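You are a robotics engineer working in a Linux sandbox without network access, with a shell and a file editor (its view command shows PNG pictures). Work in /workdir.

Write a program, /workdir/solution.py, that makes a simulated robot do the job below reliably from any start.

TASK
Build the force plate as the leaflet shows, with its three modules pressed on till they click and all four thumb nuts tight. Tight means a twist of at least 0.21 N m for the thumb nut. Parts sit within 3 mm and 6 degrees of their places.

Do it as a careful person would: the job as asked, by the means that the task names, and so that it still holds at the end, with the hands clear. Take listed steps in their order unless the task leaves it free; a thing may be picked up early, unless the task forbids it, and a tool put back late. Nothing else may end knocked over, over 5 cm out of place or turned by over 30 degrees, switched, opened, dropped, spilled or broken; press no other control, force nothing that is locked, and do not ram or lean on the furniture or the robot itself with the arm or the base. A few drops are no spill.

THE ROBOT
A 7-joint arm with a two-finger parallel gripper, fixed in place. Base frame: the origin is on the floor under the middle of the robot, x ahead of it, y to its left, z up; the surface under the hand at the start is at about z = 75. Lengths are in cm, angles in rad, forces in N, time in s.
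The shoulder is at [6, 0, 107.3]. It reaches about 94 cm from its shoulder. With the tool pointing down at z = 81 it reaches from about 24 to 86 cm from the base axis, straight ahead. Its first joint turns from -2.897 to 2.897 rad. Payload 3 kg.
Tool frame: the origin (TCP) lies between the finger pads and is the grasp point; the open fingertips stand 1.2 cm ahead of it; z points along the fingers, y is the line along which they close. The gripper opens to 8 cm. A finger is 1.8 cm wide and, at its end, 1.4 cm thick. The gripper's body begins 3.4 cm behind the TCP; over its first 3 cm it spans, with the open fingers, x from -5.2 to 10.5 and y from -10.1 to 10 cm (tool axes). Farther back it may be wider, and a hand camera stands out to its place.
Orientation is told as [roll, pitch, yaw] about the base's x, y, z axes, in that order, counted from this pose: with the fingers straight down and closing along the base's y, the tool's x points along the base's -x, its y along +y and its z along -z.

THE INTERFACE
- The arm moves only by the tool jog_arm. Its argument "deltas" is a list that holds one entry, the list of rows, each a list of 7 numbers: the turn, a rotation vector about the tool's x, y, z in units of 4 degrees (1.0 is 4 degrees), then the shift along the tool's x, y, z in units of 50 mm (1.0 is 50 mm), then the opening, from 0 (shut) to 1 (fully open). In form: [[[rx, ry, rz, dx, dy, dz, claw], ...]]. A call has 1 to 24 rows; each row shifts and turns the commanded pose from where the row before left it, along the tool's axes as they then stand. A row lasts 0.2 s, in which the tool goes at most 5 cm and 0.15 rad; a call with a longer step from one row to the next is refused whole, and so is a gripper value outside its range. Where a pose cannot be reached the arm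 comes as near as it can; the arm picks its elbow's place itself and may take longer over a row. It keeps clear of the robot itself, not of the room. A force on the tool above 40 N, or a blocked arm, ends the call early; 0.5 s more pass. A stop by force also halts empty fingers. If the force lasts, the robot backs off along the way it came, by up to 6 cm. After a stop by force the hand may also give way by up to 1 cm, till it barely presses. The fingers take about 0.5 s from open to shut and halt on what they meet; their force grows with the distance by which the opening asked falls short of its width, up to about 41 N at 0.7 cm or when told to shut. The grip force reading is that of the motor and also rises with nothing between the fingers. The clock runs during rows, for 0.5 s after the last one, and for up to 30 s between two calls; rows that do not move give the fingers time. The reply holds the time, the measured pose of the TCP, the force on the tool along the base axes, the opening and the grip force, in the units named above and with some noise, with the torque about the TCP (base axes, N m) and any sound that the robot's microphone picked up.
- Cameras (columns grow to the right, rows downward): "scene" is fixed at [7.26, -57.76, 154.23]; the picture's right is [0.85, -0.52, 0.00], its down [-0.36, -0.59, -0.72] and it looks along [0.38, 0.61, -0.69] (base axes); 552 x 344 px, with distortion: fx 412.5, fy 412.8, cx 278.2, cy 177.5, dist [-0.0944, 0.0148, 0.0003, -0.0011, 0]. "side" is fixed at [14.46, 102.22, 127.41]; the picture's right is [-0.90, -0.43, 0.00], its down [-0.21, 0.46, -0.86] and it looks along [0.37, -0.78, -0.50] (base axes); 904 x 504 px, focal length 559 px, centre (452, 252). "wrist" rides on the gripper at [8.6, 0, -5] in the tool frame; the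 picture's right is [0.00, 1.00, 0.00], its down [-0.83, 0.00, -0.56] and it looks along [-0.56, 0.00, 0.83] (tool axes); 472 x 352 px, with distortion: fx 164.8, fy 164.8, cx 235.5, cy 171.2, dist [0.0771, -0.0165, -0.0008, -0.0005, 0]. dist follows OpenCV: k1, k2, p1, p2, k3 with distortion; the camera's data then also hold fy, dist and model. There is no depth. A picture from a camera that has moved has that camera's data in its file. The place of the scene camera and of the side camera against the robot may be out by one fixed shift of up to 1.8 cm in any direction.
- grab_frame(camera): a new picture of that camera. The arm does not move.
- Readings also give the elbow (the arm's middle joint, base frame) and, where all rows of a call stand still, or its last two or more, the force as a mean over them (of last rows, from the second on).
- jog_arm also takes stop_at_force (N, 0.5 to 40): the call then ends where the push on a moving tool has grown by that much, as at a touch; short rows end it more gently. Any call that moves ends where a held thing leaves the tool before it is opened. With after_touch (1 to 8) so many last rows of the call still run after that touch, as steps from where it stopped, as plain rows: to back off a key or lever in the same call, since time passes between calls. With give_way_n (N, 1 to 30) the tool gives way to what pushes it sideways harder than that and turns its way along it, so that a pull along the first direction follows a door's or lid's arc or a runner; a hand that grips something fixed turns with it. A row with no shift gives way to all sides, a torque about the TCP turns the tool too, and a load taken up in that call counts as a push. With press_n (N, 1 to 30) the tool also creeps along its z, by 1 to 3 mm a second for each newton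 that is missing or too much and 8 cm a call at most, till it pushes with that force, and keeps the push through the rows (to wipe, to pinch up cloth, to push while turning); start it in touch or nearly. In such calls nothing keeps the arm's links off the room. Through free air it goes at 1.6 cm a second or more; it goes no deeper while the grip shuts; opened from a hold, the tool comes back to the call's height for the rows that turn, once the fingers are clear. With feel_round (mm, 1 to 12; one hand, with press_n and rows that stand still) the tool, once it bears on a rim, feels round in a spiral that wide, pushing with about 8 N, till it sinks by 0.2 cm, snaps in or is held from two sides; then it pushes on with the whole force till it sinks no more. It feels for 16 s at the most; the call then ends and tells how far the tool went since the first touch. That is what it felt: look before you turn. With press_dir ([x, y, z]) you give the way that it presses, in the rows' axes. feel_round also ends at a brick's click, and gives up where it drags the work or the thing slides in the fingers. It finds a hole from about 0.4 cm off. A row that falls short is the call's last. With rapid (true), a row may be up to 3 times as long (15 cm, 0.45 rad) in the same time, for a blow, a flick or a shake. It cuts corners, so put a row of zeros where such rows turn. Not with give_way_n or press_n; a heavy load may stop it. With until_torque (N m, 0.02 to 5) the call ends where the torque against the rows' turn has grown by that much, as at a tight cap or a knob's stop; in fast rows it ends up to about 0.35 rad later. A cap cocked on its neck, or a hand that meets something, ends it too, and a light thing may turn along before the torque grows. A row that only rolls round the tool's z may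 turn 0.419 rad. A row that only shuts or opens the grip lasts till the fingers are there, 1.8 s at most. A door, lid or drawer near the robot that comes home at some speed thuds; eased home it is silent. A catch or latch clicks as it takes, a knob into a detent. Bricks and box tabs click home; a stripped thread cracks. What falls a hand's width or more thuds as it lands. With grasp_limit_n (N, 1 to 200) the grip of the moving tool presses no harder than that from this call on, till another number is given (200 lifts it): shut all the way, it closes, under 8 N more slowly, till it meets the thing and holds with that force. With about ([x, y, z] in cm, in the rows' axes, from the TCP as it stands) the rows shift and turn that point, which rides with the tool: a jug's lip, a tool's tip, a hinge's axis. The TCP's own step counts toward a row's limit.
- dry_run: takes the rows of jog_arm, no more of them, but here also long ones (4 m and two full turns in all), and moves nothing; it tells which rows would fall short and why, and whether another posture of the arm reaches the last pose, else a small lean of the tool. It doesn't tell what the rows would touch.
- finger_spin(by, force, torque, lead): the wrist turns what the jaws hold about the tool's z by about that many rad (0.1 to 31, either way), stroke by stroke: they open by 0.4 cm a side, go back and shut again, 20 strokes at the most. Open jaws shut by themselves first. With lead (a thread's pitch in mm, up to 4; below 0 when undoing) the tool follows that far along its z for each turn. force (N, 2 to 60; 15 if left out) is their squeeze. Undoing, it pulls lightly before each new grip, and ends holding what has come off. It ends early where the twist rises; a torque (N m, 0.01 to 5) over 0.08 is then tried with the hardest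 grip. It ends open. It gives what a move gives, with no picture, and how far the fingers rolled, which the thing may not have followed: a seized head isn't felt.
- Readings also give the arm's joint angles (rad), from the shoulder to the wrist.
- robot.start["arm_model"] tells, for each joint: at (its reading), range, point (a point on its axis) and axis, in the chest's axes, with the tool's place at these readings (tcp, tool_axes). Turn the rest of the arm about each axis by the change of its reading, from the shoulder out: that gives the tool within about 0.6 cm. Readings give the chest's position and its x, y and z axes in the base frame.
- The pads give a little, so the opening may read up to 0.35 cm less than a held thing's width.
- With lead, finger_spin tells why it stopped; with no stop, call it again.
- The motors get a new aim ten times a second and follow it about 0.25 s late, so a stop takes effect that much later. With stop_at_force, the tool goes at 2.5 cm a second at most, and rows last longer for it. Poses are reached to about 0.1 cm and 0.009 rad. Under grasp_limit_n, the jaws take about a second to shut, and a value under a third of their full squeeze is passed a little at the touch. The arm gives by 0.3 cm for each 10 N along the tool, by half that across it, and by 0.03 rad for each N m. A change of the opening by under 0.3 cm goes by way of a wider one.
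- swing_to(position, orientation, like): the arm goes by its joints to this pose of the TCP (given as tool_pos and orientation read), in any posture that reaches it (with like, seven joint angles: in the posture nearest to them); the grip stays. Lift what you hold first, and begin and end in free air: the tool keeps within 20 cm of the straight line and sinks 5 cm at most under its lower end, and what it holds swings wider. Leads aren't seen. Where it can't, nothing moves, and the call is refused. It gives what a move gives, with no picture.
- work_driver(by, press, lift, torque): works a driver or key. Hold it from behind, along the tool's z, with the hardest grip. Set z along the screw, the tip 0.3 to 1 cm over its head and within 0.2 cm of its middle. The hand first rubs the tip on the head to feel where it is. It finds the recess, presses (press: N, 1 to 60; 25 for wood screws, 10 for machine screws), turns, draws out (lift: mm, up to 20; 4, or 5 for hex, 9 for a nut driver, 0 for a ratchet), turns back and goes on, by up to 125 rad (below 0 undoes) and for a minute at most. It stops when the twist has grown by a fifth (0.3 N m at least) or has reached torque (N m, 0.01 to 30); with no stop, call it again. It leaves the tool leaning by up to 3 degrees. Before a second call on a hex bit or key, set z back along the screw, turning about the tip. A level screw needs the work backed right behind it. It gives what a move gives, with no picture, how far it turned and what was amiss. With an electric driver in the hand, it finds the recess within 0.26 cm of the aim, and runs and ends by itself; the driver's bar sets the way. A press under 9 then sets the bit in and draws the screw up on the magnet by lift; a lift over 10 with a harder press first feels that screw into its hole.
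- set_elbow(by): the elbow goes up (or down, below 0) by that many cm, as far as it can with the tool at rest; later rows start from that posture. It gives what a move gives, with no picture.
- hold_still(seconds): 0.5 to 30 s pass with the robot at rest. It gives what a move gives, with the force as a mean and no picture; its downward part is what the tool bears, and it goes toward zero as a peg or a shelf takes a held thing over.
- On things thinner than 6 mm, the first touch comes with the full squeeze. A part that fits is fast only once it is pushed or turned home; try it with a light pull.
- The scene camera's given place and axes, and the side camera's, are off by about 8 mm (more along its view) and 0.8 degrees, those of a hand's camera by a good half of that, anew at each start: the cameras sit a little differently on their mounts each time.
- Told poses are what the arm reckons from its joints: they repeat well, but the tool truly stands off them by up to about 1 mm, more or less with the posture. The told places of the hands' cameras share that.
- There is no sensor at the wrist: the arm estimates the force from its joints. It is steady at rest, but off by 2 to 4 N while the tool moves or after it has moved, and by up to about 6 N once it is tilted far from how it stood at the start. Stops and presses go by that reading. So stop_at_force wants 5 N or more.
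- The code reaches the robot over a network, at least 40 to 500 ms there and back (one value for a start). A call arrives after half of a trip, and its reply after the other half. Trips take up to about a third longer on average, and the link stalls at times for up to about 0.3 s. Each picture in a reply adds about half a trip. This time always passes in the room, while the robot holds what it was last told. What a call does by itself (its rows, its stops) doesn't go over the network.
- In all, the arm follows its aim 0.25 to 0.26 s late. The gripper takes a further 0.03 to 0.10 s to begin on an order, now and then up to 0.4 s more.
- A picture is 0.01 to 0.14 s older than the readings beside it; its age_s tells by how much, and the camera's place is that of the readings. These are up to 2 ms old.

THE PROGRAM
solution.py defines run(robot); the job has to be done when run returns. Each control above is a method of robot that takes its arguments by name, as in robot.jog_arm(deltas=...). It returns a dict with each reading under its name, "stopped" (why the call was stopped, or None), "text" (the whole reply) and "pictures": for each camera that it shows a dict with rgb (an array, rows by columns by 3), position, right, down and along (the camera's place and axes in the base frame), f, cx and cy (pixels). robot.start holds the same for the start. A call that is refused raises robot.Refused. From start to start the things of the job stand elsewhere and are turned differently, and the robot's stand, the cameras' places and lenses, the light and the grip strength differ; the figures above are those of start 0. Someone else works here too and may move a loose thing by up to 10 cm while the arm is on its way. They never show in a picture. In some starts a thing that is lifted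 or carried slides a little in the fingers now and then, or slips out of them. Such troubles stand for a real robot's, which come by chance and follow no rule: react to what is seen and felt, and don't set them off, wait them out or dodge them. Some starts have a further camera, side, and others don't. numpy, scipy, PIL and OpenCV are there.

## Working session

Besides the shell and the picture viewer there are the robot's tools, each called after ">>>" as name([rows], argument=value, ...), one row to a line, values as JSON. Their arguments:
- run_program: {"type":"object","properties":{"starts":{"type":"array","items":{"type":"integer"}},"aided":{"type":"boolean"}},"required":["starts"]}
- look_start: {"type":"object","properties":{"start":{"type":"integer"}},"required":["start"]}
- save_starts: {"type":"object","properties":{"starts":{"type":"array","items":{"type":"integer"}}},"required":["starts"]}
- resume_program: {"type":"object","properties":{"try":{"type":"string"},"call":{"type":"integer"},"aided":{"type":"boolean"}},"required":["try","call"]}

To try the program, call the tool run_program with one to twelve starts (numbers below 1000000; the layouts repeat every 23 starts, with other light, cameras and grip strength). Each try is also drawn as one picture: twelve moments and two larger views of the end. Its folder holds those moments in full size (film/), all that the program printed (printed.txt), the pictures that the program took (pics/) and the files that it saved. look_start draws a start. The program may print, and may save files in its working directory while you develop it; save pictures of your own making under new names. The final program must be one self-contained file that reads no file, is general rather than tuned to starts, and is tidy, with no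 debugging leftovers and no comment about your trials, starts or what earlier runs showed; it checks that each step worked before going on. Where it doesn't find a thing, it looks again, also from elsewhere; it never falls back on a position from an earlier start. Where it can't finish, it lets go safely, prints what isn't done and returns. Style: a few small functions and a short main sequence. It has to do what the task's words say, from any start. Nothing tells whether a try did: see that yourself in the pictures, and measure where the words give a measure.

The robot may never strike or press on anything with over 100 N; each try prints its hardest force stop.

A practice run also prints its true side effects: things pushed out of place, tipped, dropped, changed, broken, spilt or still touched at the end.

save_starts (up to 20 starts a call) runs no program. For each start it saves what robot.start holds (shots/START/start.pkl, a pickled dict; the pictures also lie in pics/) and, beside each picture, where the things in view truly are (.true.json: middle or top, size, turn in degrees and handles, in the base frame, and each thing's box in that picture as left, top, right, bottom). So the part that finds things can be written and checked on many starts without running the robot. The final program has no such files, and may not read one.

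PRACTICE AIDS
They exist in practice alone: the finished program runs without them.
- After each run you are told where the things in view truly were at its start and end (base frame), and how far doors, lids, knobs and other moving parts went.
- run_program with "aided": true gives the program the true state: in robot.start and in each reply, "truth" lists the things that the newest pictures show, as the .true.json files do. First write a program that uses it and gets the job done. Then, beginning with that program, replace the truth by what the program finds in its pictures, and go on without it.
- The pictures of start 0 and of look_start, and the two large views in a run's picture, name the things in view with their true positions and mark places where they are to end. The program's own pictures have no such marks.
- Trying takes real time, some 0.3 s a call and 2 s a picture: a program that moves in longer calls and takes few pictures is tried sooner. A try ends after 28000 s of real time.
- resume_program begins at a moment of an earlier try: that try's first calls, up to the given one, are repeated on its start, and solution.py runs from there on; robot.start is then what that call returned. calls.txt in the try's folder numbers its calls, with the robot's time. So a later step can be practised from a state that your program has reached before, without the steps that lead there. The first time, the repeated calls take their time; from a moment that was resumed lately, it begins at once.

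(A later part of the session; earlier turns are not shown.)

```bash
cd /workdir; cat src/p3.py
```

```text
# ---------------------------------------------------------------- the bench

GRID = np.dstack([*np.mgrid[-110:110, -110:110], np.full((220, 220), TABLE)])
LOOKALIKES = {NUT: SENSOR, SENSOR: NUT, RING: RADIO, RADIO: RING}


def cell(points):
    return tuple(np.int32(np.round(np.asarray(points)[..., :2] + 110).clip(0, 219)).T)


class Bench:
    """What is known of the table and the things on it, and the ways to move and look about."""

    def __init__(self, robot):
        self.robot, self.arm = robot, Arm(robot)
        self.correction, self.table_tone = np.eye(4), None
        self.bare = np.zeros(GRID.shape[:2], np.uint8)
        self.top = np.zeros(GRID.shape[:2], np.uint8)
        self.leaflet = np.zeros((0, 3))
        self.base, self.base_lost = None, False
        self.home = None            # a pose high over the table and the reading there
        self.detour = DETOUR
        self.built = []             # the steps that are done
        self.fallen = set()         # the kinds of which a part may lie any way
        self.views, self.hints = [], {}

    def picture(self):
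        picture = self.robot.grab_frame(camera="wrist")["pictures"]["wrist"]
        view = View(picture, self.arm.gap, self.correction, self.table_tone)
        if self.base is not None:
            view.over_base = (abs(apply(inv(self.base), view.ground(..., TABLE + 1))) < BASE.size / 2 + 1.2).all(2)
        return view

    def place_of(self, step):
        return self.base @ HOSTS[step.host] @ step.seat

    def assembly(self):
        if self.base is None:
            return []
        return [(BASE, self.base)] + [(step.kind, self.place_of(step)) for step in self.built]

    def floor(self, point):
        """The height of the table, the base or the deck under this point."""
        return max([TABLE] + [apply(pose, kind.shape[0].corners)[0, 2] for kind, pose in self.assembly()
                              if kind in HOSTS and (abs(apply(inv(pose), point)) < kind.size / 2)[:2].all()])

    def pose_cost(self, tool, opening, solids):
        cost = strain(tool)
        if cost >= BARRED:
            return cost
        boxes = hand_boxes(opening)
        room = min(distances(self.leaflet, tool, boxes).min(initial=9) / 2 - 0.15,
                   distances(solids[solids[:, 2] > tool[2, 3] - 6], tool, boxes).min(initial=9),
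                   lows(tool, boxes)[6:].min() - TABLE)
        return BARRED if room < 0.05 else cost + 6 * max(1 - room, 0) ** 3

    def solids(self):
        return np.vstack([np.zeros((0, 3))] + [surface(kind.shape, pose) for kind, pose in self.assembly()])

    def travel(self, goal, onward=()):
        """Go to the goal by a way that clears what stands tall; False if there is none. A load is carried low."""
        def bodies(tool):
            carried = [(tool @ load.held, load.kind.bounds)] if load else []
            return [(tool, hand_boxes(arm.gap if load else 8))] + carried

        def room(tool):
            return np.array([min(distances(points, *body).min(initial=9) for body in bodies(tool)) for points in tall])

        arm, load, solids = self.arm, self.arm.load, self.solids()
        tall = self.leaflet, solids[solids[:, 2] > SKYLINE]
        needed = (np.minimum(room(arm.tool), room(goal)) - 0.3).clip(None, (2.5, 1.0))
        farthest = max(to_polar(arm.tool)[1], to_polar(goal)[1])
        hang = max(tool[2, 3] - lows(*body).min()
                   for tool in route(arm.tool, goal, CRUISE, farthest) for body in bodies(tool))
        heights = [SKYLINE + 0.6 + hang, SKYLINE + 4 + hang] if load else [max(CRUISE, SKYLINE + 4 + hang)]
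        for height, widest in product(heights, [farthest] + [radius for radius in (64, 54, 44) if radius < farthest]):
            poses = route(arm.tool, goal, height, widest)
            if all((room(pose) > needed).all() for pose in poses) and arm.can_follow(poses + list(onward)):
                if arm.follow(poses, speed=11 if load else 24):
                    raise Setback("the arm was stopped on its way")
                return True
        return False

    def straighten(self):
        """Take up the first posture again if the elbow has wandered to one side."""
        pose, reading = self.home
        if abs(self.arm.reading["joint angles"][2]) > 0.9 and self.travel(pose):
            with suppress(self.robot.Refused):
                self.arm.take_posture(reading)

    def note_bare(self, view):
        """Enter in the map where this view shows the table to be bare."""
        points = GRID.reshape(-1, 3)
        pixels = np.float32(view.pixels(points)).reshape(*self.bare.shape, 2)
        bare, seen = (cv2.remap(cv2.medianBlur(np.uint8(mask), 3), pixels, None, cv2.INTER_NEAREST)
                      for mask in (view.shows("table"), view.open))
        rays = GRID - view.camera[:3, 3]
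        seen = (seen > 0) & (norm(rays, axis=2) < -2.2 * rays[..., 2])
        self.bare[seen] = bare[seen]
        _, patches, sizes, _ = cv2.connectedComponentsWithStats(
            cv2.morphologyEx(self.bare, cv2.MORPH_OPEN, np.ones((3, 3))))
        if len(sizes) > 1:
            cells = np.argwhere(patches == 1 + sizes[1:, cv2.CC_STAT_AREA].argmax())
            cv2.fillConvexPoly(self.top, cv2.convexHull(np.int32(cells[:, ::-1])), 1)

    def look_at(self, point, twist=None, height=22.0, oblique=False):
        """A view of the point from above or from one side, with about this twist; None if out of reach."""
        twist, solids, options = self.arm.twist if twist is None else twist, self.solids(), []
        stances = product((0, 15), (12,)) if oblique else product((30, 15), (1, 7, 14))
        for (lean, back), yaw in product(stances, range(0, 360, 20)):
            tool = turn(z=yaw) @ shift(-back) @ DOWN @ turn(y=lean) @ shift(*-CAMERA[:3, 3])
            tool = shift(point[0], point[1], max(TABLE, point[2] - 4) + height) @ tool
            detour = abs(to_polar(tool)[3] - twist) * (0.06 if oblique else 0.012)
            options.append((self.pose_cost(tool, 8, solids) + 0.3 * back - 0.03 * lean + detour, tool))
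        self.arm.opening = 8.0
        self.straighten()
        for cost, tool in sorted(options, key=FIRST)[:12]:
            if cost < 20 and self.travel(tool):
                view = self.picture()
                self.note_bare(view)
                return view
        return None

    def sweep(self, radius):
        """Views from high over the near edge of the table, from its one end to the other."""
        eye, sight = (np.array(self.robot.start["pictures"]["scene"][key]) for key in ("position", "along"))
        middle, views = heading(eye + sight * (TABLE - eye[2]) / sight[2] - SHOULDER), []
        for azimuths in (np.arange(middle, 140, 22), np.arange(middle - 22, -140, -22)):
            for azimuth in azimuths:
                ahead = self.top[cell([from_polar(azimuth, reach, TABLE)[:3, 3] for reach in range(30, 90)])]
                if views and ahead.sum() < 10 or not self.travel(from_polar(azimuth, radius, TABLE + 27)):
                    break
                views.append(self.picture())
                self.note_bare(views[-1])
                self.table_tone = views[0].table_tone
                self.home = self.home or (self.arm.tool, self.arm.reading)
        return views

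    def survey(self):
        """Find the base and the leaflet, and learn how the camera sits."""
        for radius in (42, 50):
            views = self.sweep(radius)
            score, base = max((found for view in views for found in spot(view, BASE)),
                              key=FIRST, default=(0, None))
            if score > 0.6:
                break
        else:
            raise Setback("the base was not found")
        self.base = base
        self.place_leaflet(views)
        close = []
        for twist, side, lean in ((-80, 4, 0), (0, -4, 15), (90, 4, 0), (175, -4, 15)):
            yaw = to_polar(base)[0] + twist
            tool = shift(*base[:2, 3], CRUISE + 1) @ turn(z=yaw) @ shift(lean / 5 - 3, side) @ DOWN @ turn(y=lean)
            if self.pose_cost(tool, 8, self.solids()) < 5 and self.travel(tool):
                close.append(self.picture())
        showing = [view for view in close + views if overlap(view, BASE, base) > 0.6]
        self.correction, self.base = calibrate(showing, right_way_round(showing, base))
        for view in views + close:
            view.correct(self.correction)
        self.place_leaflet(views)

    def place_leaflet(self, views):
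        score, pose = find_leaflet(views, self.base[:3, 3])
        if score > 5000:
            sheet = apply(pose, list(product(np.linspace(0, 32, 17), np.linspace(-21, 21, 22), [0])))
            sides = sheet.reshape(17, 22, 3)[:, [0, -1]].reshape(-1, 3)
            stand = [sides - share * (sides - TABLE) * (0, 0, 1) for share in np.linspace(0, 1, 8)]
            self.leaflet = np.vstack([sheet] + stand)

    def scan(self, offset):
        """Look the whole table over from above."""
        self.views, self.hints = [], {}
        for radius, way in ((38, 1), (58, -1), (78, 1)):
            pitch = np.degrees(22 / radius)
            for azimuth in np.arange(offset * pitch - 140, 140, pitch)[::way]:
                point = from_polar(azimuth, radius, TABLE)[:3, 3]
                if self.top[cell(point)] and not self.under_leaflet(point):
                    self.views.append(self.look_at(point, height=25))
        self.views = [view for view in self.views if view]

    def under_leaflet(self, point):
        return norm((self.leaflet - point)[:, :2], axis=1).min(initial=9) < 1.1

    def is_loose(self, kind, pose):
        """Whether a part seen at this pose can be one that is still to be built in."""
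        middle = apply(pose, kind.middle)
        taken = [apply(place, other.middle) for other, place in self.assembly()
                 if other in (kind, LOOKALIKES.get(kind))]
        if kind is PEG:
            taken += list(surface(BASE.shape[1:4], self.base))
        near = any(norm((point - middle) * (1, 1, 0.5)) < 1.5 for point in taken)
        return self.top[cell(middle)] and not self.under_leaflet(middle) and not near

    def places_to_look(self, kind):
        """Where the last scan showed something like this kind, likeliest first."""
        if kind not in self.hints:
            found = [item for view in self.views for item in self.identify(view, kind, 32)]
            self.hints[kind] = []
            for score, pose in sorted(found, key=FIRST, reverse=True):
                point = apply(pose, kind.middle)
                if score > 0.15 and all(norm(point - other) > 3 for other in self.hints[kind]):
                    self.hints[kind].append(point)
            del self.hints[kind][7:]
        return self.hints[kind]

    def identify(self, view, kind, radius):
        """(score, pose) of the loose parts of this kind within a radius of the camera, best first."""
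        found = [item for item in recognise(view, kind, radius, self.floor, kind in self.fallen)
                 if self.is_loose(kind, item[1])]
        if found and (other := LOOKALIKES.get(kind)):
            for rival, place in recognise(view, other, radius, self.floor, False):
                point = apply(place, other.middle)
                found = [(score / 2 if score < rival and norm(apply(pose, kind.middle) - point) < 2.5 else score, pose)
                         for score, pose in found]
        return sorted(found, key=FIRST, reverse=True)

    def examine(self, kind, hint, rejected):
        """Look for a part round this point: (view from straight above it, pose), or None."""
        def promise(score, pose):
            middle = apply(pose, kind.middle)
            return score - 0.01 * norm((middle - point)[:2]) + 0.4 * (score > 0.45 and self.floor(middle) > TABLE)

        point, twist = hint, None
        for _ in range(4):
            view = self.look_at(point, twist)
            found = [(score, pose) for score, pose in (self.identify(view, kind, 18) if view else [])
                     if score > 0.2 and all(norm((apply(pose, kind.middle) - other)[:2]) > 2 for other in rejected)]
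            if not found:
                return None
            score, pose = max(found, key=lambda item: promise(*item))
            aim, point = point, apply(pose, kind.middle)
            if norm((point - aim)[:2]) > 3:
                continue
            if kind in self.fallen:
                views = [self.look_at(point, side, 17, oblique=True) for side in np.linspace(*TWISTS, 4)]
                score, pose = study([view, *filter(None, views)], kind, pose, self.floor(point))
            if score > (0.2 if kind in self.fallen else 0.45):
                return view, pose
            if kind in self.fallen or twist is not None:
                rejected.append(point)
                if norm((point - hint)[:2]) < 3:
                    return None
                point = hint
            twist = self.arm.other_twist
        return None

    def find(self, kind):
        """Try the likely places, then look the table over anew, at last for a part that lies any way."""
        for offset in (None, 0.0, 0.5, 0.25):
            if offset:
                self.fallen.add(kind)
            if offset is not None:
                self.scan(offset)
            hints, rejected = self.places_to_look(kind), []
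            while hints:
                if found := self.examine(kind, hints.pop(0), rejected):
                    return found
        raise Missing(f"no {kind.name} was found")

    def clutter(self, view, kind, pose):
        """Points on the tops of whatever stands round a part, with heights guessed from the colours."""
        height = np.zeros(view.open.shape, np.float32)
        for colour, tall in HEIGHTS.items():
            height[view.shows(colour)] = tall
        height = cv2.medianBlur(height * ~grown(view.cover(kind.shape, pose), 3), 5)
        points = view.ground(height > 0, TABLE + height[height > 0])
        middle = apply(pose, kind.middle)
        near = (norm(points - middle, axis=1) < 18) & (points[:, 2] > self.floor(middle) + 0.4)
        points = points[near & (self.top[cell(points)] > 0)]
        return points[np.unique(np.round(points / 0.5), axis=0, return_index=True)[1]]

    def locate(self, view, host, in_front=()):
        """The pose of the base or the deck in a close view. The base is loose and may have crept."""
        others = [item for item in self.assembly()[1:] if item[0] is not host] + list(in_front)
        support, pose = refit([view], host, self.base @ HOSTS[host], (1, 1, 0.05, 0.1, 0.1, 4), others)
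        if support < 0.3:
            self.base_lost = True
            raise Setback(f"the {host.name} is not where it was")
        base = pose @ inv(HOSTS[host])
        self.base = shift(*base[:2, 3], TABLE) @ turn(z=heading(base[:, 0]))
        return pose

    def find_base(self):
        """Look at the whole base, which may have been moved."""
        def cover(base):
            return sum(overlap(view, kind, base @ HOSTS[kind]) for kind, _ in self.assembly() if kind in HOSTS)

        self.base_lost = False
        if view := self.look_at(self.base[:3, 3], self.arm.other_twist, height=24):
            self.base = climb(cover, self.base, BASE)[1]
            self.locate(view, BASE)

    def things_round(self, point):
        """Points over the patches near this point where the table is not bare, the base apart."""
        taken = cv2.morphologyEx(self.top & ~self.bare, cv2.MORPH_OPEN, np.ones((2, 2)))
        points = GRID[taken > 0] + (0, 0, 3)
        off_base = (abs(apply(inv(self.base), points)) > BASE.size / 2 + 3).any(1)
        return points[off_base & (norm(points - point, axis=1) < 20)]

    def free_spot(self):
        """The middle of the widest bare patch of table within easy reach, and the clutter round it."""
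        room = cv2.distanceTransform(self.bare & self.top, cv2.DIST_L2, 3)
        room -= 0.5 * (abs(norm((GRID - SHOULDER)[..., :2], axis=2) - 58) - 10).clip(0)
        point = GRID.reshape(-1, 3)[room.argmax()]
        return point, self.things_round(point)


# ---------------------------------------------------------------- building

def landings(bench, grasp, goal, solids):
    """(cost, pose) for each way in which the hand can bring the held part to its goal, best first."""
    if norm(swing(grasp.held[:3, 2], (0, 0, -1))) > grasp.kind.aslant:
        return []
    options, clutter, opening = [], bench.things_round(goal[:3, 3]), grasp.width + 0.8
    for spin in grasp.kind.spins:
        tool = goal @ spin @ inv(grasp.held)
        unwound = 0.02 * abs(to_polar(tool)[3] - TWISTS[1]) if grasp.kind.thread else 0
        options.append((bench.pose_cost(tool, opening, solids) + crowding(clutter, tool, opening) + unwound,
                        goal @ spin))
    return sorted((item for item in options if item[0] < BARRED), key=FIRST)


def resting_poses(bench, grasp, free_spot, solids):
    """(cost, pose) for setting the held part down to take it anew: nearer upright, else head to the left."""
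    kind, (point, clutter), options = grasp.kind, free_spot, []
    for lean in LEANS:
        hand = DOWN @ turn(y=lean)
        part = hand @ grasp.held
        topple = norm(kind.settling(part))
        if topple > (2 if kind.slender and abs(part[2, 2]) > 0.5 else 12):
            continue
        lowest = min(kind.lowest(part), tip_height(hand, grasp.width) - 0.25)
        centred = shift(*-apply(part, kind.middle)[:2], -lowest) @ hand
        for yaw in range(0, 360, 30):
            tool = shift(*point) @ turn(z=yaw) @ centred
            pose = tool @ grasp.held
            if abs(pose[2, 2]) > 0.5 or 50 < (heading(pose[:, 2]) - heading(point - SHOULDER)) % 360 < 130:
                cost = bench.pose_cost(tool, grasp.opening, solids) + 0.3 * crowding(clutter, tool, grasp.opening)
                upset = (1 - pose[2, 2]) * (10 if kind.slender else 25)
                options.append((cost + bench.detour + 0.3 * topple + upset, pose))
    return sorted((item for item in options if item[0] < BARRED), key=FIRST)


def plan(bench, kind, view, pose, goal):
    """(grasp, whether it leads straight to the goal) to try, best first."""
    clutter, solids, free_spot = bench.clutter(view, kind, pose), bench.solids(), bench.free_spot()
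    options, best, known = [], BARRED, {}
    for grasp in grasps(kind, pose, bench.floor(apply(pose, kind.middle))):
        if grasp.cost > best + 3:
            break
        grasp.cost += bench.pose_cost(grasp.tool, grasp.opening, solids)
        if grasp.cost >= min(best + 3, BARRED):
            continue
        grasp.cost += crowding(clutter, grasp.tool, grasp.opening)
        if grasp.cost > best + 3:
            continue
        key = grasp.width, *np.round(grasp.held[:3, 2:] * (50, 4)).ravel()
        if key not in known:
            seats = landings(bench, grasp, goal, solids)
            detour = kind is not DECK and bench.detour < min([best - grasp.cost + 3, *map(FIRST, seats)])
            known[key] = (True, seats), (False, resting_poses(bench, grasp, free_spot, solids) if detour else [])
        for direct, targets in known[key]:
            if targets:
                options.append((grasp.cost + targets[0][0], grasp, direct))
                best = min(best, options[-1][0])
    return [option[1:] for option in sorted(options, key=FIRST)]
```

```bash
cd /workdir; cat src/p4.py; cat dev/build.sh dev/ed.py
```

```text
def approach(bench, kind, view, pose, goal):
    """Bring the open hand over a part and look again: (grasp, whether it leads straight to the goal)."""
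    for _ in range(2):
        for grasp, direct in plan(bench, kind, view, pose, goal)[:30]:
            bench.arm.opening = grasp.opening
            if bench.travel(shift(z=4.5) @ grasp.tool, [grasp.tool]):
                break
        else:
            raise Setback("it is out of reach")
        close = bench.picture()
        former, pose = pose, (refit if kind is DECK else fit)([view, close], kind, pose, kind.play)[1]
        if overlap(close, kind, pose) < 0.5 and fit([close], kind, pose, [0.03] * 6, reaches=(2,))[0] < 0.45:
            raise Moved("it is no longer where it was")
        if norm(swing(former[:3, 2], pose[:3, 2])) < 4:
            break
    grasp.tool[:3, 3] = apply(pose @ inv(former), grasp.tool[:3, 3])
    return grasp, direct


def take(arm, grasp):
    if arm.lower(grasp.tool, 10) > 0.5:
        raise Setback("something is in the way of the fingers")
    arm.set_opening(0)
    if not -0.4 < arm.gap - grasp.width < 0.8:
        arm.release()
        raise Setback("the fingers did not get a good hold")
    x, _, z = step_between(arm.tool, grasp.tool)[:3]
    grasp.held = shift(x, 0, z) @ grasp.held
    arm.load = grasp
    arm.rise(5, speed=6)


def in_hand(view, grasp):
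    """The pose of the held part in the tool's frame. It may have slid down, and the deck may sag."""
    kind, expected = grasp.kind, view.tool @ grasp.held
    play = (1, 1, 1, 5, 5, 3) if kind is DECK else (0.05, 0.05, 0.3, 0.3, 0.3, 0.3)
    support, pose = max((fit([view], kind, shift(z=-slide) @ expected, play) for slide in (0, 0.5)), key=FIRST)
    if support < 0.25:
        raise Setback("it does not sit well in the fingers")
    if kind is not DECK:
        slide = (expected - pose)[2, 3]
        pose = shift(z=-slide * (slide > 0.25 and support > 0.8 and not kind.slender)) @ expected
    return inv(view.tool) @ pose


def carry(bench, targets, height):
    """Bring the held part to this height above the first of the targets in reach, and tell which that is."""
    for _, target in targets:
        goal = target @ inv(bench.arm.load.held)
        if bench.travel(shift(z=height) @ goal, [goal]):
            return target
    raise Setback("its place is out of reach")


def set_down(bench):
    """Set the held part down on a free spot, so that it can be taken in a better way."""
    arm, grasp = bench.arm, bench.arm.load
    target = carry(bench, resting_poses(bench, grasp, bench.free_spot(), bench.solids()), 3)
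    arm.lower(target @ inv(grasp.held), 7, speed=1.5)
    arm.release()
    bench.detour += DETOUR


def put_back(bench):
    """Set down what is held, where it came from, and bring the hand up."""
    arm = bench.arm
    if grasp := arm.load:
        bench.travel(shift(z=4.5) @ grasp.tool)
        arm.lower(shift(z=grasp.tool[2, 3] - arm.aim[2, 3]) @ arm.aim, 8)
    arm.release()
    arm.rise(max(CRUISE - arm.aim[2, 3], 0))


def line_up(bench, host, seat):
    """Hold the part just above its seat, going by a picture of both; the tool's pose when it is home."""
    grasp, view = bench.arm.load, bench.picture()
    grasp.held = in_hand(view, grasp)
    hidden = grasp.kind is DECK
    place = bench.base if hidden else bench.locate(view, host, [(grasp.kind, view.tool @ grasp.held)])
    goal = place @ seat @ inv(grasp.held)
    bench.arm.follow([shift(z=grasp.kind.entry + 0.4) @ goal], speed=5)
    return goal


def work_in(arm, kind, goal):
    """Lower the held part, feeling for its seat where it catches; how far it stays short of the goal."""
    short = arm.lower(goal, 7, speed=1.5)
    if short > 0.15:
        short = arm.press(9) - goal[2, 3]
    if short > (0.15 if kind.thread else 0.4 if kind.clicks else 0.25):
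        short = arm.press(10, feel_round=4) - goal[2, 3]
    if kind is DECK and short < 1:
        rocking = np.sin(np.outer(np.linspace(0, 2 * np.pi, 25), (2, 3, 0, 0, 0, 4))) * (0.15, 0.15, 0, 0, 0, 0.8)
        short = arm.press(8, np.diff(rocking, axis=0)) - goal[2, 3]
    if kind.clicks and short < kind.entry - 0.25:
        short = arm.press(20) - goal[2, 3]
    return short


def start_thread(bench):
    """Give the held nut its first part of a turn, so that it stays on its stud."""
    arm, solids = bench.arm, bench.solids()
    nut = shift(*(arm.aim @ arm.load.held)[:3, 3])
    poses = [nut @ shift(z=THREAD_PITCH * angle / 360) @ turn(z=angle) @ inv(nut) @ arm.aim
             for angle in range(-8, -190, -8)]
    arm.follow([arm.aim, *takewhile(lambda tool: bench.pose_cost(tool, 3.8, solids) < BARRED, poses)])


def put_in(bench, step):
    """Set the held part on its seat and let go of it."""
    arm, kind = bench.arm, step.kind
    targets = landings(bench, arm.load, bench.place_of(step) @ shift(z=kind.thread), bench.solids())
    seat = inv(bench.base @ HOSTS[step.host]) @ carry(bench, targets, kind.entry + 2.5)
    arm.sounds = ""
    for _ in range(3):
        short = work_in(arm, kind, line_up(bench, step.host, seat))
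        if short < (0.7 if kind.slender else 0.25) or "snap" in arm.sounds:
            if kind.thread:
                start_thread(bench)
            return arm.release()
        arm.rise(max(kind.entry + 2.5 - short, 1))
    raise Setback("it would not go in")


def standing_proud(bench, step, nearby=False):
    """How far above its seat the part is seen to sit, at its highest corner; infinite if it is not there."""
    kind, slack = step.kind, 0.03 if step.kind.round else 0.3
    for stay in (nearby and kind is not DECK, False):
        pose = bench.place_of(step)
        if view := bench.picture() if stay else bench.look_at(pose[:3, 3], bench.arm.other_twist, 19, oblique=True):
            pose = bench.locate(view, step.host, [(kind, pose)]) @ step.seat
            support, found = max((fit([view], kind, pose @ shift(z=z), (slack, slack, 0.5, 0.7, 0.7, 3),
                                      others=bench.assembly(), reaches=(4, 3, 2)) for z in (0, 0.4, 0.8)), key=FIRST)
            errors = apply(inv(pose) @ found, kind.corners) - kind.corners
            if support > 0.45 and norm(errors.mean(0)[:2]) < 0.3:
                return errors[:, 2].max() if kind is DECK else errors[:, 2].mean()
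    return np.inf


def press_home(bench, step):
    """Press a part into its seat with the shut fingers."""
    arm, solids = bench.arm, bench.solids()
    top = bench.place_of(step) @ shift(z=step.kind.corners[:, 2].max() + 1.2)
    tools = [top @ turn(z=yaw) @ DOWN for yaw in range(0, 360, 15)]
    tool = min(tools, key=lambda pose: bench.pose_cost(pose, 0, solids))
    arm.opening = 0
    if bench.travel(shift(z=2) @ tool, [tool]):
        arm.lower(tool, 7)
        arm.press(28 if step.kind.clicks else 10)
        arm.rise(5)
    arm.set_opening(8)


def tighten(bench, step):
    """Screw a nut down, stroke by stroke, till it resists three times running."""
    def over(twist, height=1.9):
        return from_polar(azimuth, radius, z + height, twist)

    arm, solids = bench.arm, bench.solids()
    azimuth, radius, z = to_polar(bench.place_of(step))[:3]
    twists = np.arange(TWISTS[0], TWISTS[1] + 1, 15)
    free = twists[[bench.pose_cost(over(twist), 3.8, solids) < BARRED for twist in twists]]
    stroke = max(np.split(free, np.flatnonzero(np.diff(free) > 15) + 1), key=len)
    arm.opening = 3.8
    if len(stroke) < 3 or not bench.travel(over(stroke[-1], 5)) or arm.lower(over(stroke[-1]), 10) > 0.4:
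        raise Setback("the hand cannot get round it")
    turns_left, stops = step.kind.thread / THREAD_PITCH, 0
    while turns_left > -1.5 and stops < 3:
        if arm.twist < stroke[0] + 90:
            arm.twist_to(stroke[-1])
        start = arm.twist
        arm.follow([over(start)], speed=6)
        arm.set_opening(0)
        if abs(arm.gap - step.kind.grips[0][3]) > 0.3:
            arm.release()
            raise Setback("it has left its stud")
        stopped = arm.twist_to(stroke[0], THREAD_PITCH, 16, until_torque=TIGHT + 0.05)
        turns_left -= max(start - arm.twist, 20) / 360
        stops = stops * (start - arm.twist < 75) + 1 if stopped and turns_left < 2 else 0
        arm.set_opening(3.8)
    arm.rise(4)


def make_fast(bench, step):
    """Check that a part has been put in, and click or screw it home."""
    kind = step.kind
    height = standing_proud(bench, step, nearby=True)
    loose = kind.thread or kind.clicks and "snap" not in bench.arm.sounds or kind.slender and height > 0.25
    if loose and height < np.inf:
        (tighten if kind.thread else press_home)(bench, step)
        height = standing_proud(bench, step, nearby=True)
    if height > (0.6 if kind.clicks and "snap" in bench.arm.sounds else 0.4 if kind in (DECK, PINE) else 0.25):
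        raise Setback("it stands proud of its seat" if height < np.inf else "it is not seen in its place")


def is_on_seat(kind, pose, goal):
    x, y, z = (inv(goal) @ pose)[:3, 3]
    return pose[2, 2] > 0.99 and np.hypot(x, y) < 0.3 and z < kind.perch


def mount(bench, step):
    """Do one step of the leaflet, beginning anew whenever something goes wrong."""
    arm, kind, bench.detour = bench.arm, step.kind, DETOUR
    for attempt in range(14):
        try:
            over_seat = attempt and norm((arm.tool - bench.place_of(step))[:2, 3]) < 3 and not arm.load
            if attempt:
                bench.places_to_look(kind).insert(0, np.r_[arm.tool[:2, 3], TABLE])
                if arm.load:
                    bench.hints[kind].insert(1, arm.load.tool[:3, 3])
                put_back(bench)
            if bench.base_lost or kind is DECK:
                bench.find_base()
            if over_seat and standing_proud(bench, step) < kind.perch:
                bench.hints[kind].pop(0)
                return make_fast(bench, step)
            view, pose = bench.find(kind)
            if not is_on_seat(kind, pose, bench.place_of(step)):
                grasp, direct = approach(bench, kind, view, pose, bench.place_of(step))
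                take(arm, grasp)
                if not direct:
                    set_down(bench)
                    continue
                put_in(bench, step)
            return make_fast(bench, step)
        except Setback as trouble:
            print(f"{kind.name}: {trouble}; trying again")
            if not isinstance(trouble, Moved):
                bench.fallen.add(kind)
    raise Setback(f"the {kind.name} could not be put in place")


def run(robot):
    bench = Bench(robot)
    try:
        bench.survey()
        for step in STEPS:
            mount(bench, step)
            bench.built.append(step)
        print("The force plate is built.")
    except (Setback, Missing, robot.Refused) as trouble:
        print(f"Stopped: {trouble}. Not done:", ", ".join(step.kind.name for step in STEPS[len(bench.built):]))
    with suppress(Setback):
        put_back(bench)
cd /workdir; cat src/p1.py src/p2.py src/p3.py > solution.py; [ -f src/p4.py ] && cat src/p4.py >> solution.py; cp solution.py dev/sol.py
for p in "$@"; do cat dev/$p.py >> solution.py; done; python -c "import solution" && wc -l dev/sol.py; rm -rf __pycache__
class Ed:
    def __init__(s,p): s.p='/workdir/src/%s.py'%p if '/' not in p else p;s.s=open(s.p).read()
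    def __enter__(s): return s
    def __exit__(s,*a):
        if a[0] is None: open(s.p,'w').write(s.s)
    def __call__(s,a,b):
        assert s.s.count(a)==1,(s.s.count(a),a)
        s.s=s.s.replace(a,b)
    def span(s,a,b,new):
        assert s.s.count(a)==1,(s.s.count(a),a)
        i=s.s.index(a);j=s.s.index(b,i+1) if b else len(s.s);s.s=s.s[:i]+new+s.s[j:]
```

```bash
cd /workdir; cat dev/lg.py dev/trace.py dev/skip.py dev/smoke.py dev/s.sh dev/c.sh dev/v.sh; cat dev/t35.py dev/t36.py; ls dev runs | head -150
```

```text
import pickle,glob,sys,re,time
from sol import *
from vis0 import sheet
KINDS={k.name:k for k,_,_ in STEPS}
PAL={'table':(90,90,90),'steel':(0,255,255),'white':(255,255,255),'grey':(130,130,200),'blue':(0,0,255),'green':(0,200,0),'wood':(200,170,110),'brown':(110,40,20),'yellow':(255,255,0),'orange':(255,120,0),'black':(255,0,255)}
class Log:
    def __init__(s,run):
        s.run=run;s.rec=[];f=open(f'/workdir/runs/{run}/log.pkl','rb')
        while True:
            try:s.rec.append(pickle.load(f))
            except Exception:break
        s.pics=[r for r in s.rec if r[0]=='pic'];sv=s.of('survey');_,s.corr,s.tone,s.base,s.leaflet=sv[0] if sv else (0,np.eye(4),None,0,0)
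    def of(s,k): return [r for r in s.rec if r[0]==k]
    def view(s,i):
        _,gap,p,tr,tag=s.pics[i];v=View(dict(p,rgb=cv2.imdecode(p['png'],1)),gap,s.corr,s.tone)
        if s.tone is not None: v.over_base=(abs(apply(inv(s.base),v.ground(...,TABLE+1)))<BASE.size/2+1.2).all(2)
        return v
    def bench(s):
        b=Bench.__new__(Bench);b.base=s.base;b.built=[];b.leaflet=s.leaflet;b.fallen=set();b.bare,b.top=s.of('plan')[-1][4:6];return b
def runs(n): return sorted((p.split('/')[-1] for p in glob.glob(f'/workdir/runs/{n}_start*')),key=lambda r:int(r.split('start')[1]))
def crop(v,items,size=150,pad=10,text='',mask=None,others=(),dots=True):
    uv=np.vstack([v.pixels(apply(T,p.corners)) for k,T in items[:1] for p in k.shape]).clip(0,v.size);c=(uv.min(0)+uv.max(0))/2;h=np.ptp(uv,axis=0).max()/2+pad;sc=size/2/h
    M=np.array([[-sc,0,size/2+sc*c[0]],[0,-sc,size/2+sc*c[1]]]);src=255*(v.rgb/255)**.75 if mask is None else np.dstack([np.float32(mask)*255]*3)
    im=np.uint8(cv2.warpAffine(src,M,(size,size),flags=cv2.INTER_CUBIC).clip(0,255))
    for k,T in items if dots else ():
        e=find_edges(v,k.shape,T,others,2);ok=(abs(misses(v,T,e))<1)&(e[3]>0)
        for u,o in zip(v.pixels(apply(T,e[0]))@M[:,:2].T+M[:,2],ok): cv2.circle(im,tuple(int(a) for a in u.round()),0 if size<200 else 1,(0,255,0) if o else (255,0,255),-1)
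    cv2.putText(im,text,(1,10),0,.38,(255,0,0));return im


import builtins, pickle, time, traceback
_out = open('out.txt', 'w', buffering=1); _pk = open('log.pkl', 'wb'); _N = [0, 0]; _T0 = time.time(); _tag = ['']
def log(*a): builtins.print(*a, file=_out)
def print(*a): builtins.print(*a); log('PRINT', *a)
def P(T): return '%s %s' % (T[:3, 3].round(2).tolist(), Rotation.from_matrix(T[:3, :3]).as_euler('xyz', degrees=True).round(1).tolist())
_STD = {'stopped','text','time_s','tool_pos','orientation','contact_force','torque','finger_gap','grip_force','joint angles','elbow',"joints allow a turn about the tool's z of",'chest position','chest axes','pictures','truth'}
class Spy:
    def __init__(s, r):
        s.r = r; s.start = r.start; s.Refused = r.Refused; s.truth = None
        if 'tool_pos' not in s.start: s.start = r.hold_still(seconds=.5)
        s.last = s.start
    def __getattr__(s, name):
        def call(**kw):
            t = time.time(); L = getattr(s.r, name)(**kw); d = kw.pop('deltas', [[]])[0]; _N[0] += 1; t = '(%.1fs)' % (time.time() - t); kw.pop('press_dir', 0)
            if name == 'grab_frame':
                p = dict(L['pictures']['wrist']); p['png'] = cv2.imencode('.png', p.pop('rgb'))[1]; s.truth = L.get('truth')
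                pickle.dump(('pic', s.last['finger_gap'], p, s.truth, _tag[0]), _pk); _pk.flush(); log(' #%d PIC' % _N[0], _N[1], t); _N[1] += 1
            elif name == 'dry_run':
                log(' #%d dry' % _N[0], str(L.get('would fall short', ''))[:150], t)
            else:
                s.last = L
                log(' #%d' % _N[0], len(d), kw or '', L['time_s'], L['tool_pos'], L['orientation'], 'F', L['contact_force'], 'T', L['torque'], 'g', L['finger_gap'], L['grip_force'], 'q', np.round(L['joint angles'], 1).tolist()[2:],
                    (L['stopped'] or '').split('; the comm')[0].replace('the force on the tool changed by as much as was asked', 'FORCE'), {k: v for k, v in L.items() if k not in _STD and not k.startswith(('stop', 'mean'))} or '', t)
            return L
        return call
def keep(*a): pickle.dump(a, _pk); _pk.flush()
def safe(f, *a, **k):
    try: f(*a, **k)
    except Exception as e: log('HOOK ERROR', repr(e))
def wrap(owner, name, after=None, before=None):
    f = owner[name] if isinstance(owner, dict) else getattr(owner, name)
    def g(*a, **k):
        if before: safe(before, *a, **k)
        r = f(*a, **k)
        if after: safe(after, r, *a, **k)
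        return r
    owner.__setitem__(name, g) if isinstance(owner, dict) else setattr(owner, name, g)
G = globals()
wrap(Bench, 'survey', lambda r, b: (log('SURVEY', P(b.base), step_between(np.eye(4), b.correction).round(2), b.table_tone), keep('survey', b.correction, b.table_tone, b.base, b.leaflet)))
wrap(G, 'find_leaflet', lambda r, *a: log('LEAFLET', r[0], P(r[1])))
wrap(Bench, 'scan', lambda r, b, o: keep('scan', b.top, b.bare), lambda b, o: (log('SCAN', o), _tag.__setitem__(0, 'scan')))
wrap(Bench, 'examine', lambda r, b, k, p, *a: log('FOUND', k.name, r and P(r[1])), lambda b, k, p, *a: (log('EXAMINE', k.name, np.round(p, 1), 'real %.0f' % (time.time() - _T0)), _tag.__setitem__(0, k.name)))
wrap(Bench, 'identify', lambda r, b, v, k, rad: rad < 30 and log('  ident', [(round(float(s), 2), apply(T, k.middle).round(1).tolist()) for s, T in r[:3]]))
wrap(G, 'plan', lambda r, b, k, v, T, g: (keep('plan', _N[1] - 1, k.name, T, b.bare, b.top), [log('PLAN', k.name, len(r), 'cost %.1f' % q.cost, to_polar(q.tool).round(1).tolist(), 'open', round(q.opening, 1), '' if st else 'STAGE') for q, st in r[:1]] or log('PLAN NONE', k.name)))

def S(a, b): return step_between(a, b).round(2).tolist()
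_fits = []
wrap(G, 'fit', lambda r, *a, **k: _fits.append(round(float(r[0]), 2)))
_clear = lambda *a, **k: _fits.clear()
wrap(G, 'in_hand', lambda r, v, g: (log('HELD', g.kind.name, 'sup', _fits[0], max(_fits), 'move', (r - g.held)[:3, 3].round(2).tolist(), S(inv(r), inv(g.held))[3:]), keep('held', _N[1] - 1, g.kind.name, g.held, r)), _clear)
_b0 = [0]
wrap(Bench, 'locate', lambda r, b, v, h, *a: (log('HOST', h.name, _fits, S(_b0[0] @ HOSTS[h], r)), keep('host', _N[1] - 1, h.name, r, len(b.built))), lambda b, *a: (_clear(), _b0.__setitem__(0, b.base)))
wrap(G, 'standing_proud', lambda r, b, s, **k: (log('PROUD', s.kind.name, round(r, 2), _fits[2:]), keep('proud', _N[1] - 1, len(b.built), b.base)))
wrap(G, 'study', lambda r, V, k, g, f: (log('STUDY', k.name, len(V), 'score %.2f' % r[0], P(r[1]), 'low %.2f' % (k.lowest(r[1]) - f)), keep('study', _N[1] - len(V), len(V), k.name, g, f, r)))
wrap(G, 'work_in', lambda r, a, k, g: log('WORKED', k.name, '%.2f' % r, S(g, a.tool)))
wrap(Arm, 'lower', lambda r, *a, **k: log('  short %.2f' % r))
for _n in ('mount', 'approach', 'put_in', 'set_down', 'put_back', 'press_home', 'tighten', 'start_thread'):
    wrap(G, _n, None, lambda b, *a, _n=_n: (log(_n.upper(), len(b.built), getattr(a[0], 'kind', a[0]).name if a else '', 't', b.arm.reading['time_s'], 'real %.0f' % (time.time() - _T0), 'call', _N[0]),
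         _n == 'mount' and keep('state', _N[0], len(b.built), b.base, {k.name: list(v) for k, v in b.hints.items()})))
_run = run
def run(robot):
    try: _run(Spy(robot))
    except Exception: print(traceback.format_exc()[-900:])
    log('END real %.0f' % (time.time() - _T0))

_mount = mount; _fails = []
def mount(bench, step):
    try: _mount(bench, step)
    except (Setback, Missing) as e:
        print('FAILED', len(bench.built), step.kind.name, e)
        _fails.append(step)
        if step.kind is DECK or len(_fails) > 3: raise Setback('too many failures')
        with suppress(Setback): put_back(bench)

STEPS[:] = STEPS[:2]
_st = Bench.straighten
def _straighten(b):
    if b.built and not hasattr(b, 'did'):
        b.did = 1; b.arm.reading = dict(b.arm.reading, **{'joint angles': [1] * 7})
    _st(b)
Bench.straighten = _straighten
# usage: s.sh run [from-pattern] [nlines] : event summary
grep -nE "^(MOUNT|PRINT|STUDY|PLAN|WORKED|PROUD|SCAN|SET_DOWN|FOUND|EXAMINE|PRESS_HOME|END)|ident|limit|left the|blocked" /workdir/runs/$1/out.txt | awk "/${2:-.}/{f=1} f" | head -${3:-400} | sed -E "s/, /,/g; s/ real [0-9]+//; s/ +/ /g; s/ T \[.*\] / /" | cut -c1-150
# usage: c.sh run firstline lastline : compact log
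sed -n "$2,$3p" /workdir/runs/$1/out.txt | grep -v " dry  (" | sed -E "s/'(stop_at_force|press_n|until_torque|feel_round)': /\1=/g; s/stop_at_force/stop/; s/ q \[[^]]*\]//; s/ T \[[^]]*\]//; s/, /,/g; s/\] \[[^]]*\] F/] F/; s/\([0-9.]+s\)//; s/the tool went since the first touch/went/; s/it sank and bears again,or is held from two sides/SANK/; s/stopped in row/@/; s/ #[0-9]+ PIC /P/; s/ [0-9]+\.[0-9] \[/ [/; s/'stops so far[^}]*//; s/ +/ /g" | cut -c1-170
# usage: v.sh run from-pattern to-pattern : compact call log
awk "/$2/{f=1} f&&/$3/&&n>0{exit} f{print;n++}" /workdir/runs/$1/out.txt | grep -v " dry  (" | sed -E "s/'(stop_at_force|press_n|until_torque|feel_round)': /\1=/g; s/stop_at_force/stop/; s/ q \[[^]]*\]//; s/, /,/g; s/\] \[[^]]*\] F/] F/; s/\([0-9.]+s\)//; s/the tool went since the first touch/went/" | grep -v " PIC "
# usage: t35.py run kind first count : crops of the views of study calls
from lg import *
L=Log(sys.argv[1]);ims=[]
R=[r for r in L.of('study') if sys.argv[2] in r[3]];print(len(R))
for j in eval(sys.argv[3]):
    _,i,n,name,g,f,(s,T)=R[j];k=KINDS[name]
    ims+=[crop(L.view(i+m),[(k,T)],size=260,pad=22,text='%d: %d %.2f'%(j,i+m,s)) for m in range(3)]
sheet(ims)
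# usage: t36.py run x y z first last : crops round a point in the nearest views
from lg import *
L=Log(sys.argv[1]);p=np.array([float(a) for a in sys.argv[2:5]]);k=[v for n,v in KINDS.items() if sys.argv[7] in n][0]
V=[(i,L.view(i)) for i in range(int(sys.argv[5]),min(int(sys.argv[6]),len(L.pics)))]
V=[(i,v) for i,v in V if (v.pixels(p[None])>10).all() and (v.pixels(p[None])<v.size-10).all()]
V=sorted(sorted(V,key=lambda a:norm(a[1].camera[:3,3]-p))[:6],key=FIRST)
T=shift(*(p-k.middle))
sheet([crop(v,[(k,T)],size=260,pad=28,text=str(i),dots=False) for i,v in V]+[crop(v,[(k,T)],size=260,pad=28,dots=False,mask=v.label(k.colour)/3) for i,v in V])
dev:
build.sh
c.sh
cal.pkl
cal11.pkl
col1.py
col2.py
crop.py
ed.py
elbow.py
findonly.py
geo1.py
geo2.py
ik.py
leaf1.py
lg.py
lib0.py
lib1.py
mont.py
names.py
ortho.py
probe.py
s.sh
short.py
show.py
skip.py
smoke.py
sol.py
src016
src019
src023
t0.py
t1.py
t10.py
t11.py
t12.py
t13.py
t14.py
t15.py
t16.py
t17.py
t18.py
t19.py
t2.py
t20.py
t21.py
t22.py
t23.py
t24.py
t25.py
t26.py
t27.py
t28.py
t29.py
t3.py
t30.py
t31.py
t32.py
t33.py
t34.py
t35.py
t36.py
t4.py
t5.py
t6.py
t7.py
t8.py
t9.py
trace.py
util.py
v.sh
vis0.py

runs:
003_start0
004_start0
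004_start23
004_start46
005_start0
006_start0
007_start0
008_start0
009_start0
010_start0
011_start1
011_start12
011_start16
011_start17
011_start18
011_start2
011_start3
011_start4
011_start5
011_start6
011_start7
011_start8
012_start6
013_start24
013_start25
013_start26
013_start27
013_start28
013_start30
013_start32
013_start33
013_start34
013_start35
013_start39
013_start40
014_start23
014_start26
014_start35
015_start23
016_start1
016_start26
016_start28
016_start29
016_start30
016_start31
016_start32
016_start35
016_start37
016_start39
016_start40
016_start46
017_start13
017_start15
017_start41
018_start13
018_start15
018_start41
019_start10
019_start11
019_start14
019_start19
019_start20
019_start21
019_start22
019_start48
019_start49
019_start50
019_start69
019_start9
020_start0
020_start23
021_start51
021_start52
021_start53
021_start54
```

```bash
cd /workdir; grep -n "hardest press" runs/023_start72/out.txt | head -3 | cut -c1-900; grep -n "blocked" runs/023_start*/out.txt | cut -c1-500 | head
```

```text
228: #157 4 {'press_n': 10, 'feel_round': 4} 258.8 [60.83, 42.25, 78.9] [-0.014, 0.866, 2.728] F [-0.3, -0.3, -0.7] T [-0.13, 0.05, -0.34] g 3.24 44.1 q [-1.0, 1.8, 0.4, 0.4, -1.8] stopped in row 4: the arm was blocked (forearm on something outside) {'the tool went since the first touch': [0.13, 0.07, -2.77], 'the forearm leant on something, up to 36 N': '', 'hardest press of base, trunk or arm so far': '34 N'} (9.1s)
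230: #158 1  260.0 [60.87, 42.27, 78.92] [-0.017, 0.867, 2.725] F [0.4, 1.2, 0.9] T [-0.07, -0.05, -0.41] g 4.14 0.1 q [-1.0, 1.8, 0.4, 0.4, -1.8]  {'the forearm leant on something, up to 20 N': '', 'hardest press of base, trunk or arm so far': '34 N'} (2.4s)
231: #159 3  261.3 [60.84, 42.34, 83.8] [-0.014, 0.866, 2.728] F [0.1, -0.1, 0.0] T [0.0, -0.1, -0.38] g 4.14 0.1 q [-1.1, 1.8, 0.4, 0.4, -1.9]  {'the forearm leant on something, up to 14 N': '', 'hardest press of base, trunk or arm so far': '34 N'} (2.4s)
runs/023_start72/out.txt:228: #157 4 {'press_n': 10, 'feel_round': 4} 258.8 [60.83, 42.25, 78.9] [-0.014, 0.866, 2.728] F [-0.3, -0.3, -0.7] T [-0.13, 0.05, -0.34] g 3.24 44.1 q [-1.0, 1.8, 0.4, 0.4, -1.8] stopped in row 4: the arm was blocked (forearm on something outside) {'the tool went since the first touch': [0.13, 0.07, -2.77], 'the forearm leant on something, up to 36 N': '', 'hardest press of base, trunk or arm so far': '34 N'} (9.1s)
```

```bash
cd /workdir; ls runs/023_start72 runs/023_start72/film; sed -n 205,235p runs/023_start72/out.txt | cut -c1-260; grep -E "SURVEY|LEAFLET" runs/023_start72/out.txt; cat dev/ik.py dev/elbow.py | head -80
```

```text
runs/023_start72:
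calls.txt
film
film.png
log.pkl
out.txt
pics
printed.txt
solution.py

runs/023_start72/film:
00_0s.png
01_57s.png
02_129s.png
03_219s.png
04_342s.png
05_532s.png
06_812s.png
07_1004s.png
08_1240s.png
09_1533s.png
10_1989s.png
11_2367s.png
  ident [(0.8, [85.9, 34.9, 76.1]), (0.02, [88.0, 50.8, 76.1]), (0.01, [87.5, 53.1, 76.1])]
FOUND load ring [85.88, 34.88, 75.0] [0.0, -0.0, 0.3]
APPROACH 4 load ring t 226.9 real 274 call 142
PLAN load ring 5 cost 45.7 [24.7, 86.5, 77.2, 204.4, 26.0, -43.2] open 8.0 
 #143 dry  (1.9s)
 #144 11  234.0 [84.63, 36.08, 81.71] [-0.143, 0.871, -2.356] F [0.9, 0.2, 0.3] T [-0.16, -0.01, 0.16] g 7.98 0.0 q [1.0, 1.0, -0.7, 0.3, -3.6]   (2.5s)
 #145 PIC 38 (1.1s)
 #146 9 {'stop_at_force': 10} 237.1 [84.61, 36.22, 77.22] [-0.145, 0.871, -2.358] F [1.1, 0.1, 0.6] T [0.02, 0.05, 0.33] g 7.98 0.1 q [1.1, 0.9, -0.9, 0.3, -3.7]   (1.8s)
  short 0.00
 #147 1  238.3 [84.54, 36.17, 77.32] [-0.141, 0.873, -2.355] F [1.1, 0.9, 3.0] T [-0.05, -0.04, 0.06] g 3.27 43.5 q [1.1, 0.9, -0.9, 0.3, -3.7]   (1.3s)
 #148 5  240.0 [84.64, 36.12, 82.16] [-0.143, 0.871, -2.349] F [1.2, 0.4, -1.5] T [-0.09, -0.07, 0.16] g 3.27 44.3 q [1.1, 1.0, -0.9, 0.3, -3.6]   (2.6s)
PUT_IN 4 load ring t 240.0 real 288 call 148
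 #149 dry  (0.6s)
 #150 24  246.1 [59.06, 35.68, 85.62] [0.028, 0.669, 3.121] F [0.9, -1.5, -1.8] T [0.03, -0.06, 0.03] g 3.24 43.8 q [-0.8, 2.2, 0.3, -0.0, -2.4]   (8.5s)
 #151 9  248.6 [60.59, 42.26, 85.05] [0.003, 0.876, 2.756] F [1.1, 0.4, -0.6] T [-0.1, -0.05, -0.29] g 3.24 44.1 q [-1.1, 1.9, 0.4, 0.4, -1.9]   (4.3s)
 #152 PIC 39 (1.3s)
HELD load ring sup 0.9 0.9 move [-0.19, -0.0, 0.16] [0.0, 0.0, -0.0]
HOST base [0.93] [0.02, -0.02, 0.0, -0.0, -0.01, -0.07]
 #153 2  250.3 [60.6, 42.25, 83.17] [0.002, 0.878, 2.756] F [0.0, -0.8, -0.7] T [0.07, -0.02, -0.06] g 3.24 44.1 q [-1.1, 1.8, 0.4, 0.4, -1.9]   (1.6s)
 #154 15 {'stop_at_force': 7} 252.5 [60.7, 42.21, 81.69] [0.004, 0.871, 2.747] F [1.9, 0.1, 0.9] T [-0.01, 0.0, -0.21] g 3.24 44.3 q [-1.1, 1.8, 0.4, 0.4, -1.9] stopped in row 7: FORCE  (4.1s)
  short 2.94
 #155 4 {'press_n': 9} 254.0 [60.69, 42.21, 81.69] [-0.002, 0.873, 2.742] F [3.2, -1.4, 9.2] T [-0.08, 0.01, -0.17] g 3.24 44.3 q [-1.1, 1.8, 0.4, 0.4, -1.9]   (3.5s)
 #156 1  255.0 [60.69, 42.21, 81.69] [-0.005, 0.875, 2.74] F [4.2, -0.1, 2.9] T [-0.1, -0.11, -0.13] g 3.24 43.6 q [-1.1, 1.8, 0.4, 0.4, -1.9]   (2.2s)
 #157 4 {'press_n': 10, 'feel_round': 4} 258.8 [60.83, 42.25, 78.9] [-0.014, 0.866, 2.728] F [-0.3, -0.3, -0.7] T [-0.13, 0.05, -0.34] g 3.24 44.1 q [-1.0, 1.8, 0.4, 0.4, -1.8] stopped in row 4: the arm was blocked (forearm on something outside) {'the tool wen
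WORKED load ring 0.15 [0.21, -0.08, 0.02, -0.03, -0.38, 0.71]
 #158 1  260.0 [60.87, 42.27, 78.92] [-0.017, 0.867, 2.725] F [0.4, 1.2, 0.9] T [-0.07, -0.05, -0.41] g 4.14 0.1 q [-1.0, 1.8, 0.4, 0.4, -1.8]  {'the forearm leant on something, up to 20 N': '', 'hardest press of base, trunk or arm so far': '34 N'} (2.4s)
 #159 3  261.3 [60.84, 42.34, 83.8] [-0.014, 0.866, 2.728] F [0.1, -0.1, 0.0] T [0.0, -0.1, -0.38] g 4.14 0.1 q [-1.1, 1.8, 0.4, 0.4, -1.9]  {'the forearm leant on something, up to 14 N': '', 'hardest press of base, trunk or arm so far': '34 N'} (2.4s)
 #160 PIC 40 (1.1s)
HOST base [0.89] [-0.02, 0.02, 0.03, -0.02, -0.01, 0.02]
PROUD load ring 0.08 [0.94, 0.94]
MOUNT 5 deck plate t 261.3 real 330 call 160
LEAFLET 35373.0 [61.53, 53.02, 75.0] [-0.0, -60.0, 44.0]
LEAFLET 34361.5 [61.14, 52.82, 75.0] [-0.0, -60.0, 44.2]
SURVEY [48.58, 43.71, 75.0] [0.0, 0.0, -37.6] [-0.42  0.36  0.15  0.6   0.29 -0.49] [ 5.308744    0.00825834 -0.22666287]
from lg import *
M=pickle.load(open('../shots/0/start.pkl','rb'))['arm_model'];q0=np.array(M['at']);RG=np.array(M['range'])
def fk(q):
    T=shift(0,0,107.3)
    for p,ax,a in zip(M['point'],M['axis'],q-q0): T=T@shift(*p)@turn(*np.degrees(a)*np.array(ax))@shift(*-np.array(p))
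    E=shift(*M['tcp']);E[:3,:3]=np.array(M['tool_axes']).T;return T@E
def ik(G,q=q0):
    r=least_squares(lambda q:np.r_[step_between(G,fk(q))*[1,1,1,.3,.3,.3],q[2]*3],q);return r.x,r.cost
def stretch(tool):
    line = apply(tool, (0, 0, -20.7)) - SHOULDER;along = line @ tool[:3, 2]
    return np.hypot(along, np.sqrt(line @ line - along ** 2) - 8.8)
if __name__=='__main__':
  for z in(77,95):
    for lx,ly in((0,0),(0,-15),(0,-30),(0,-50),(30,0),(50,0),(0,30),(0,50)):
        q=q0.copy();q[0]=0;o=''
        for r in (80,70,60,50,44,38,32,26):
            G=from_polar(0,r,z,45,lx,ly);q1,c=ik(G,q)
            if c<.1:q=q1
            o+='| %d s%2d %4.1f %4.1f %4.1f %4.1f%s'%(r,stretch(G),*q1[3:],'!'*int(c>.1)) if r not in(70,60,44) else ''
        print(z,'%3d %3d'%(lx,ly),o)

def run(robot):
    b = Bench(robot); a = b.arm
    def show(t):
        r = a.reading; az = to_polar(a.tool)[0]; e = apply(turn(z=-az), np.array(r['elbow']) - SHOULDER)
        print(t, r['time_s'], np.round(r['joint angles'], 2).tolist(), e.round(1).tolist(), step_between(a.aim, a.tool).round(1).tolist(), r['stopped'] or '')
    def elbow(by=20):
        try: a.reading = robot.set_elbow(by=by); show(' elbow')
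        except robot.Refused as e: print('refused', e)
    k = int(round(a.tool[0, 3]))
    for r in (65, 48, 38):
        for tw in (170, -100):
            b.travel(from_polar(30, r, 96, tw)); b.travel(from_polar(60, r + 8, 92, tw, 0, 25)); b.travel(from_polar(10, r, 92, tw))
        show('r%d' % r)
        if k == 42: elbow()
        else:
            a.reading = robot.swing_to(position=list(a.reading['tool_pos']), orientation=list(a.reading['orientation']), like=[.17, 0, 0, 2, 0, .8, a.reading['joint angles'][6]]); show(' swing')
        a.jog(np.zeros((2, 6))); show(' rest')
        if r == 65: print(a.reading['text'][:60])
    b.travel(from_polar(30, 60, 96, 45)); show('out'); elbow(); print(a.reading['text'][:200]); elbow()
```

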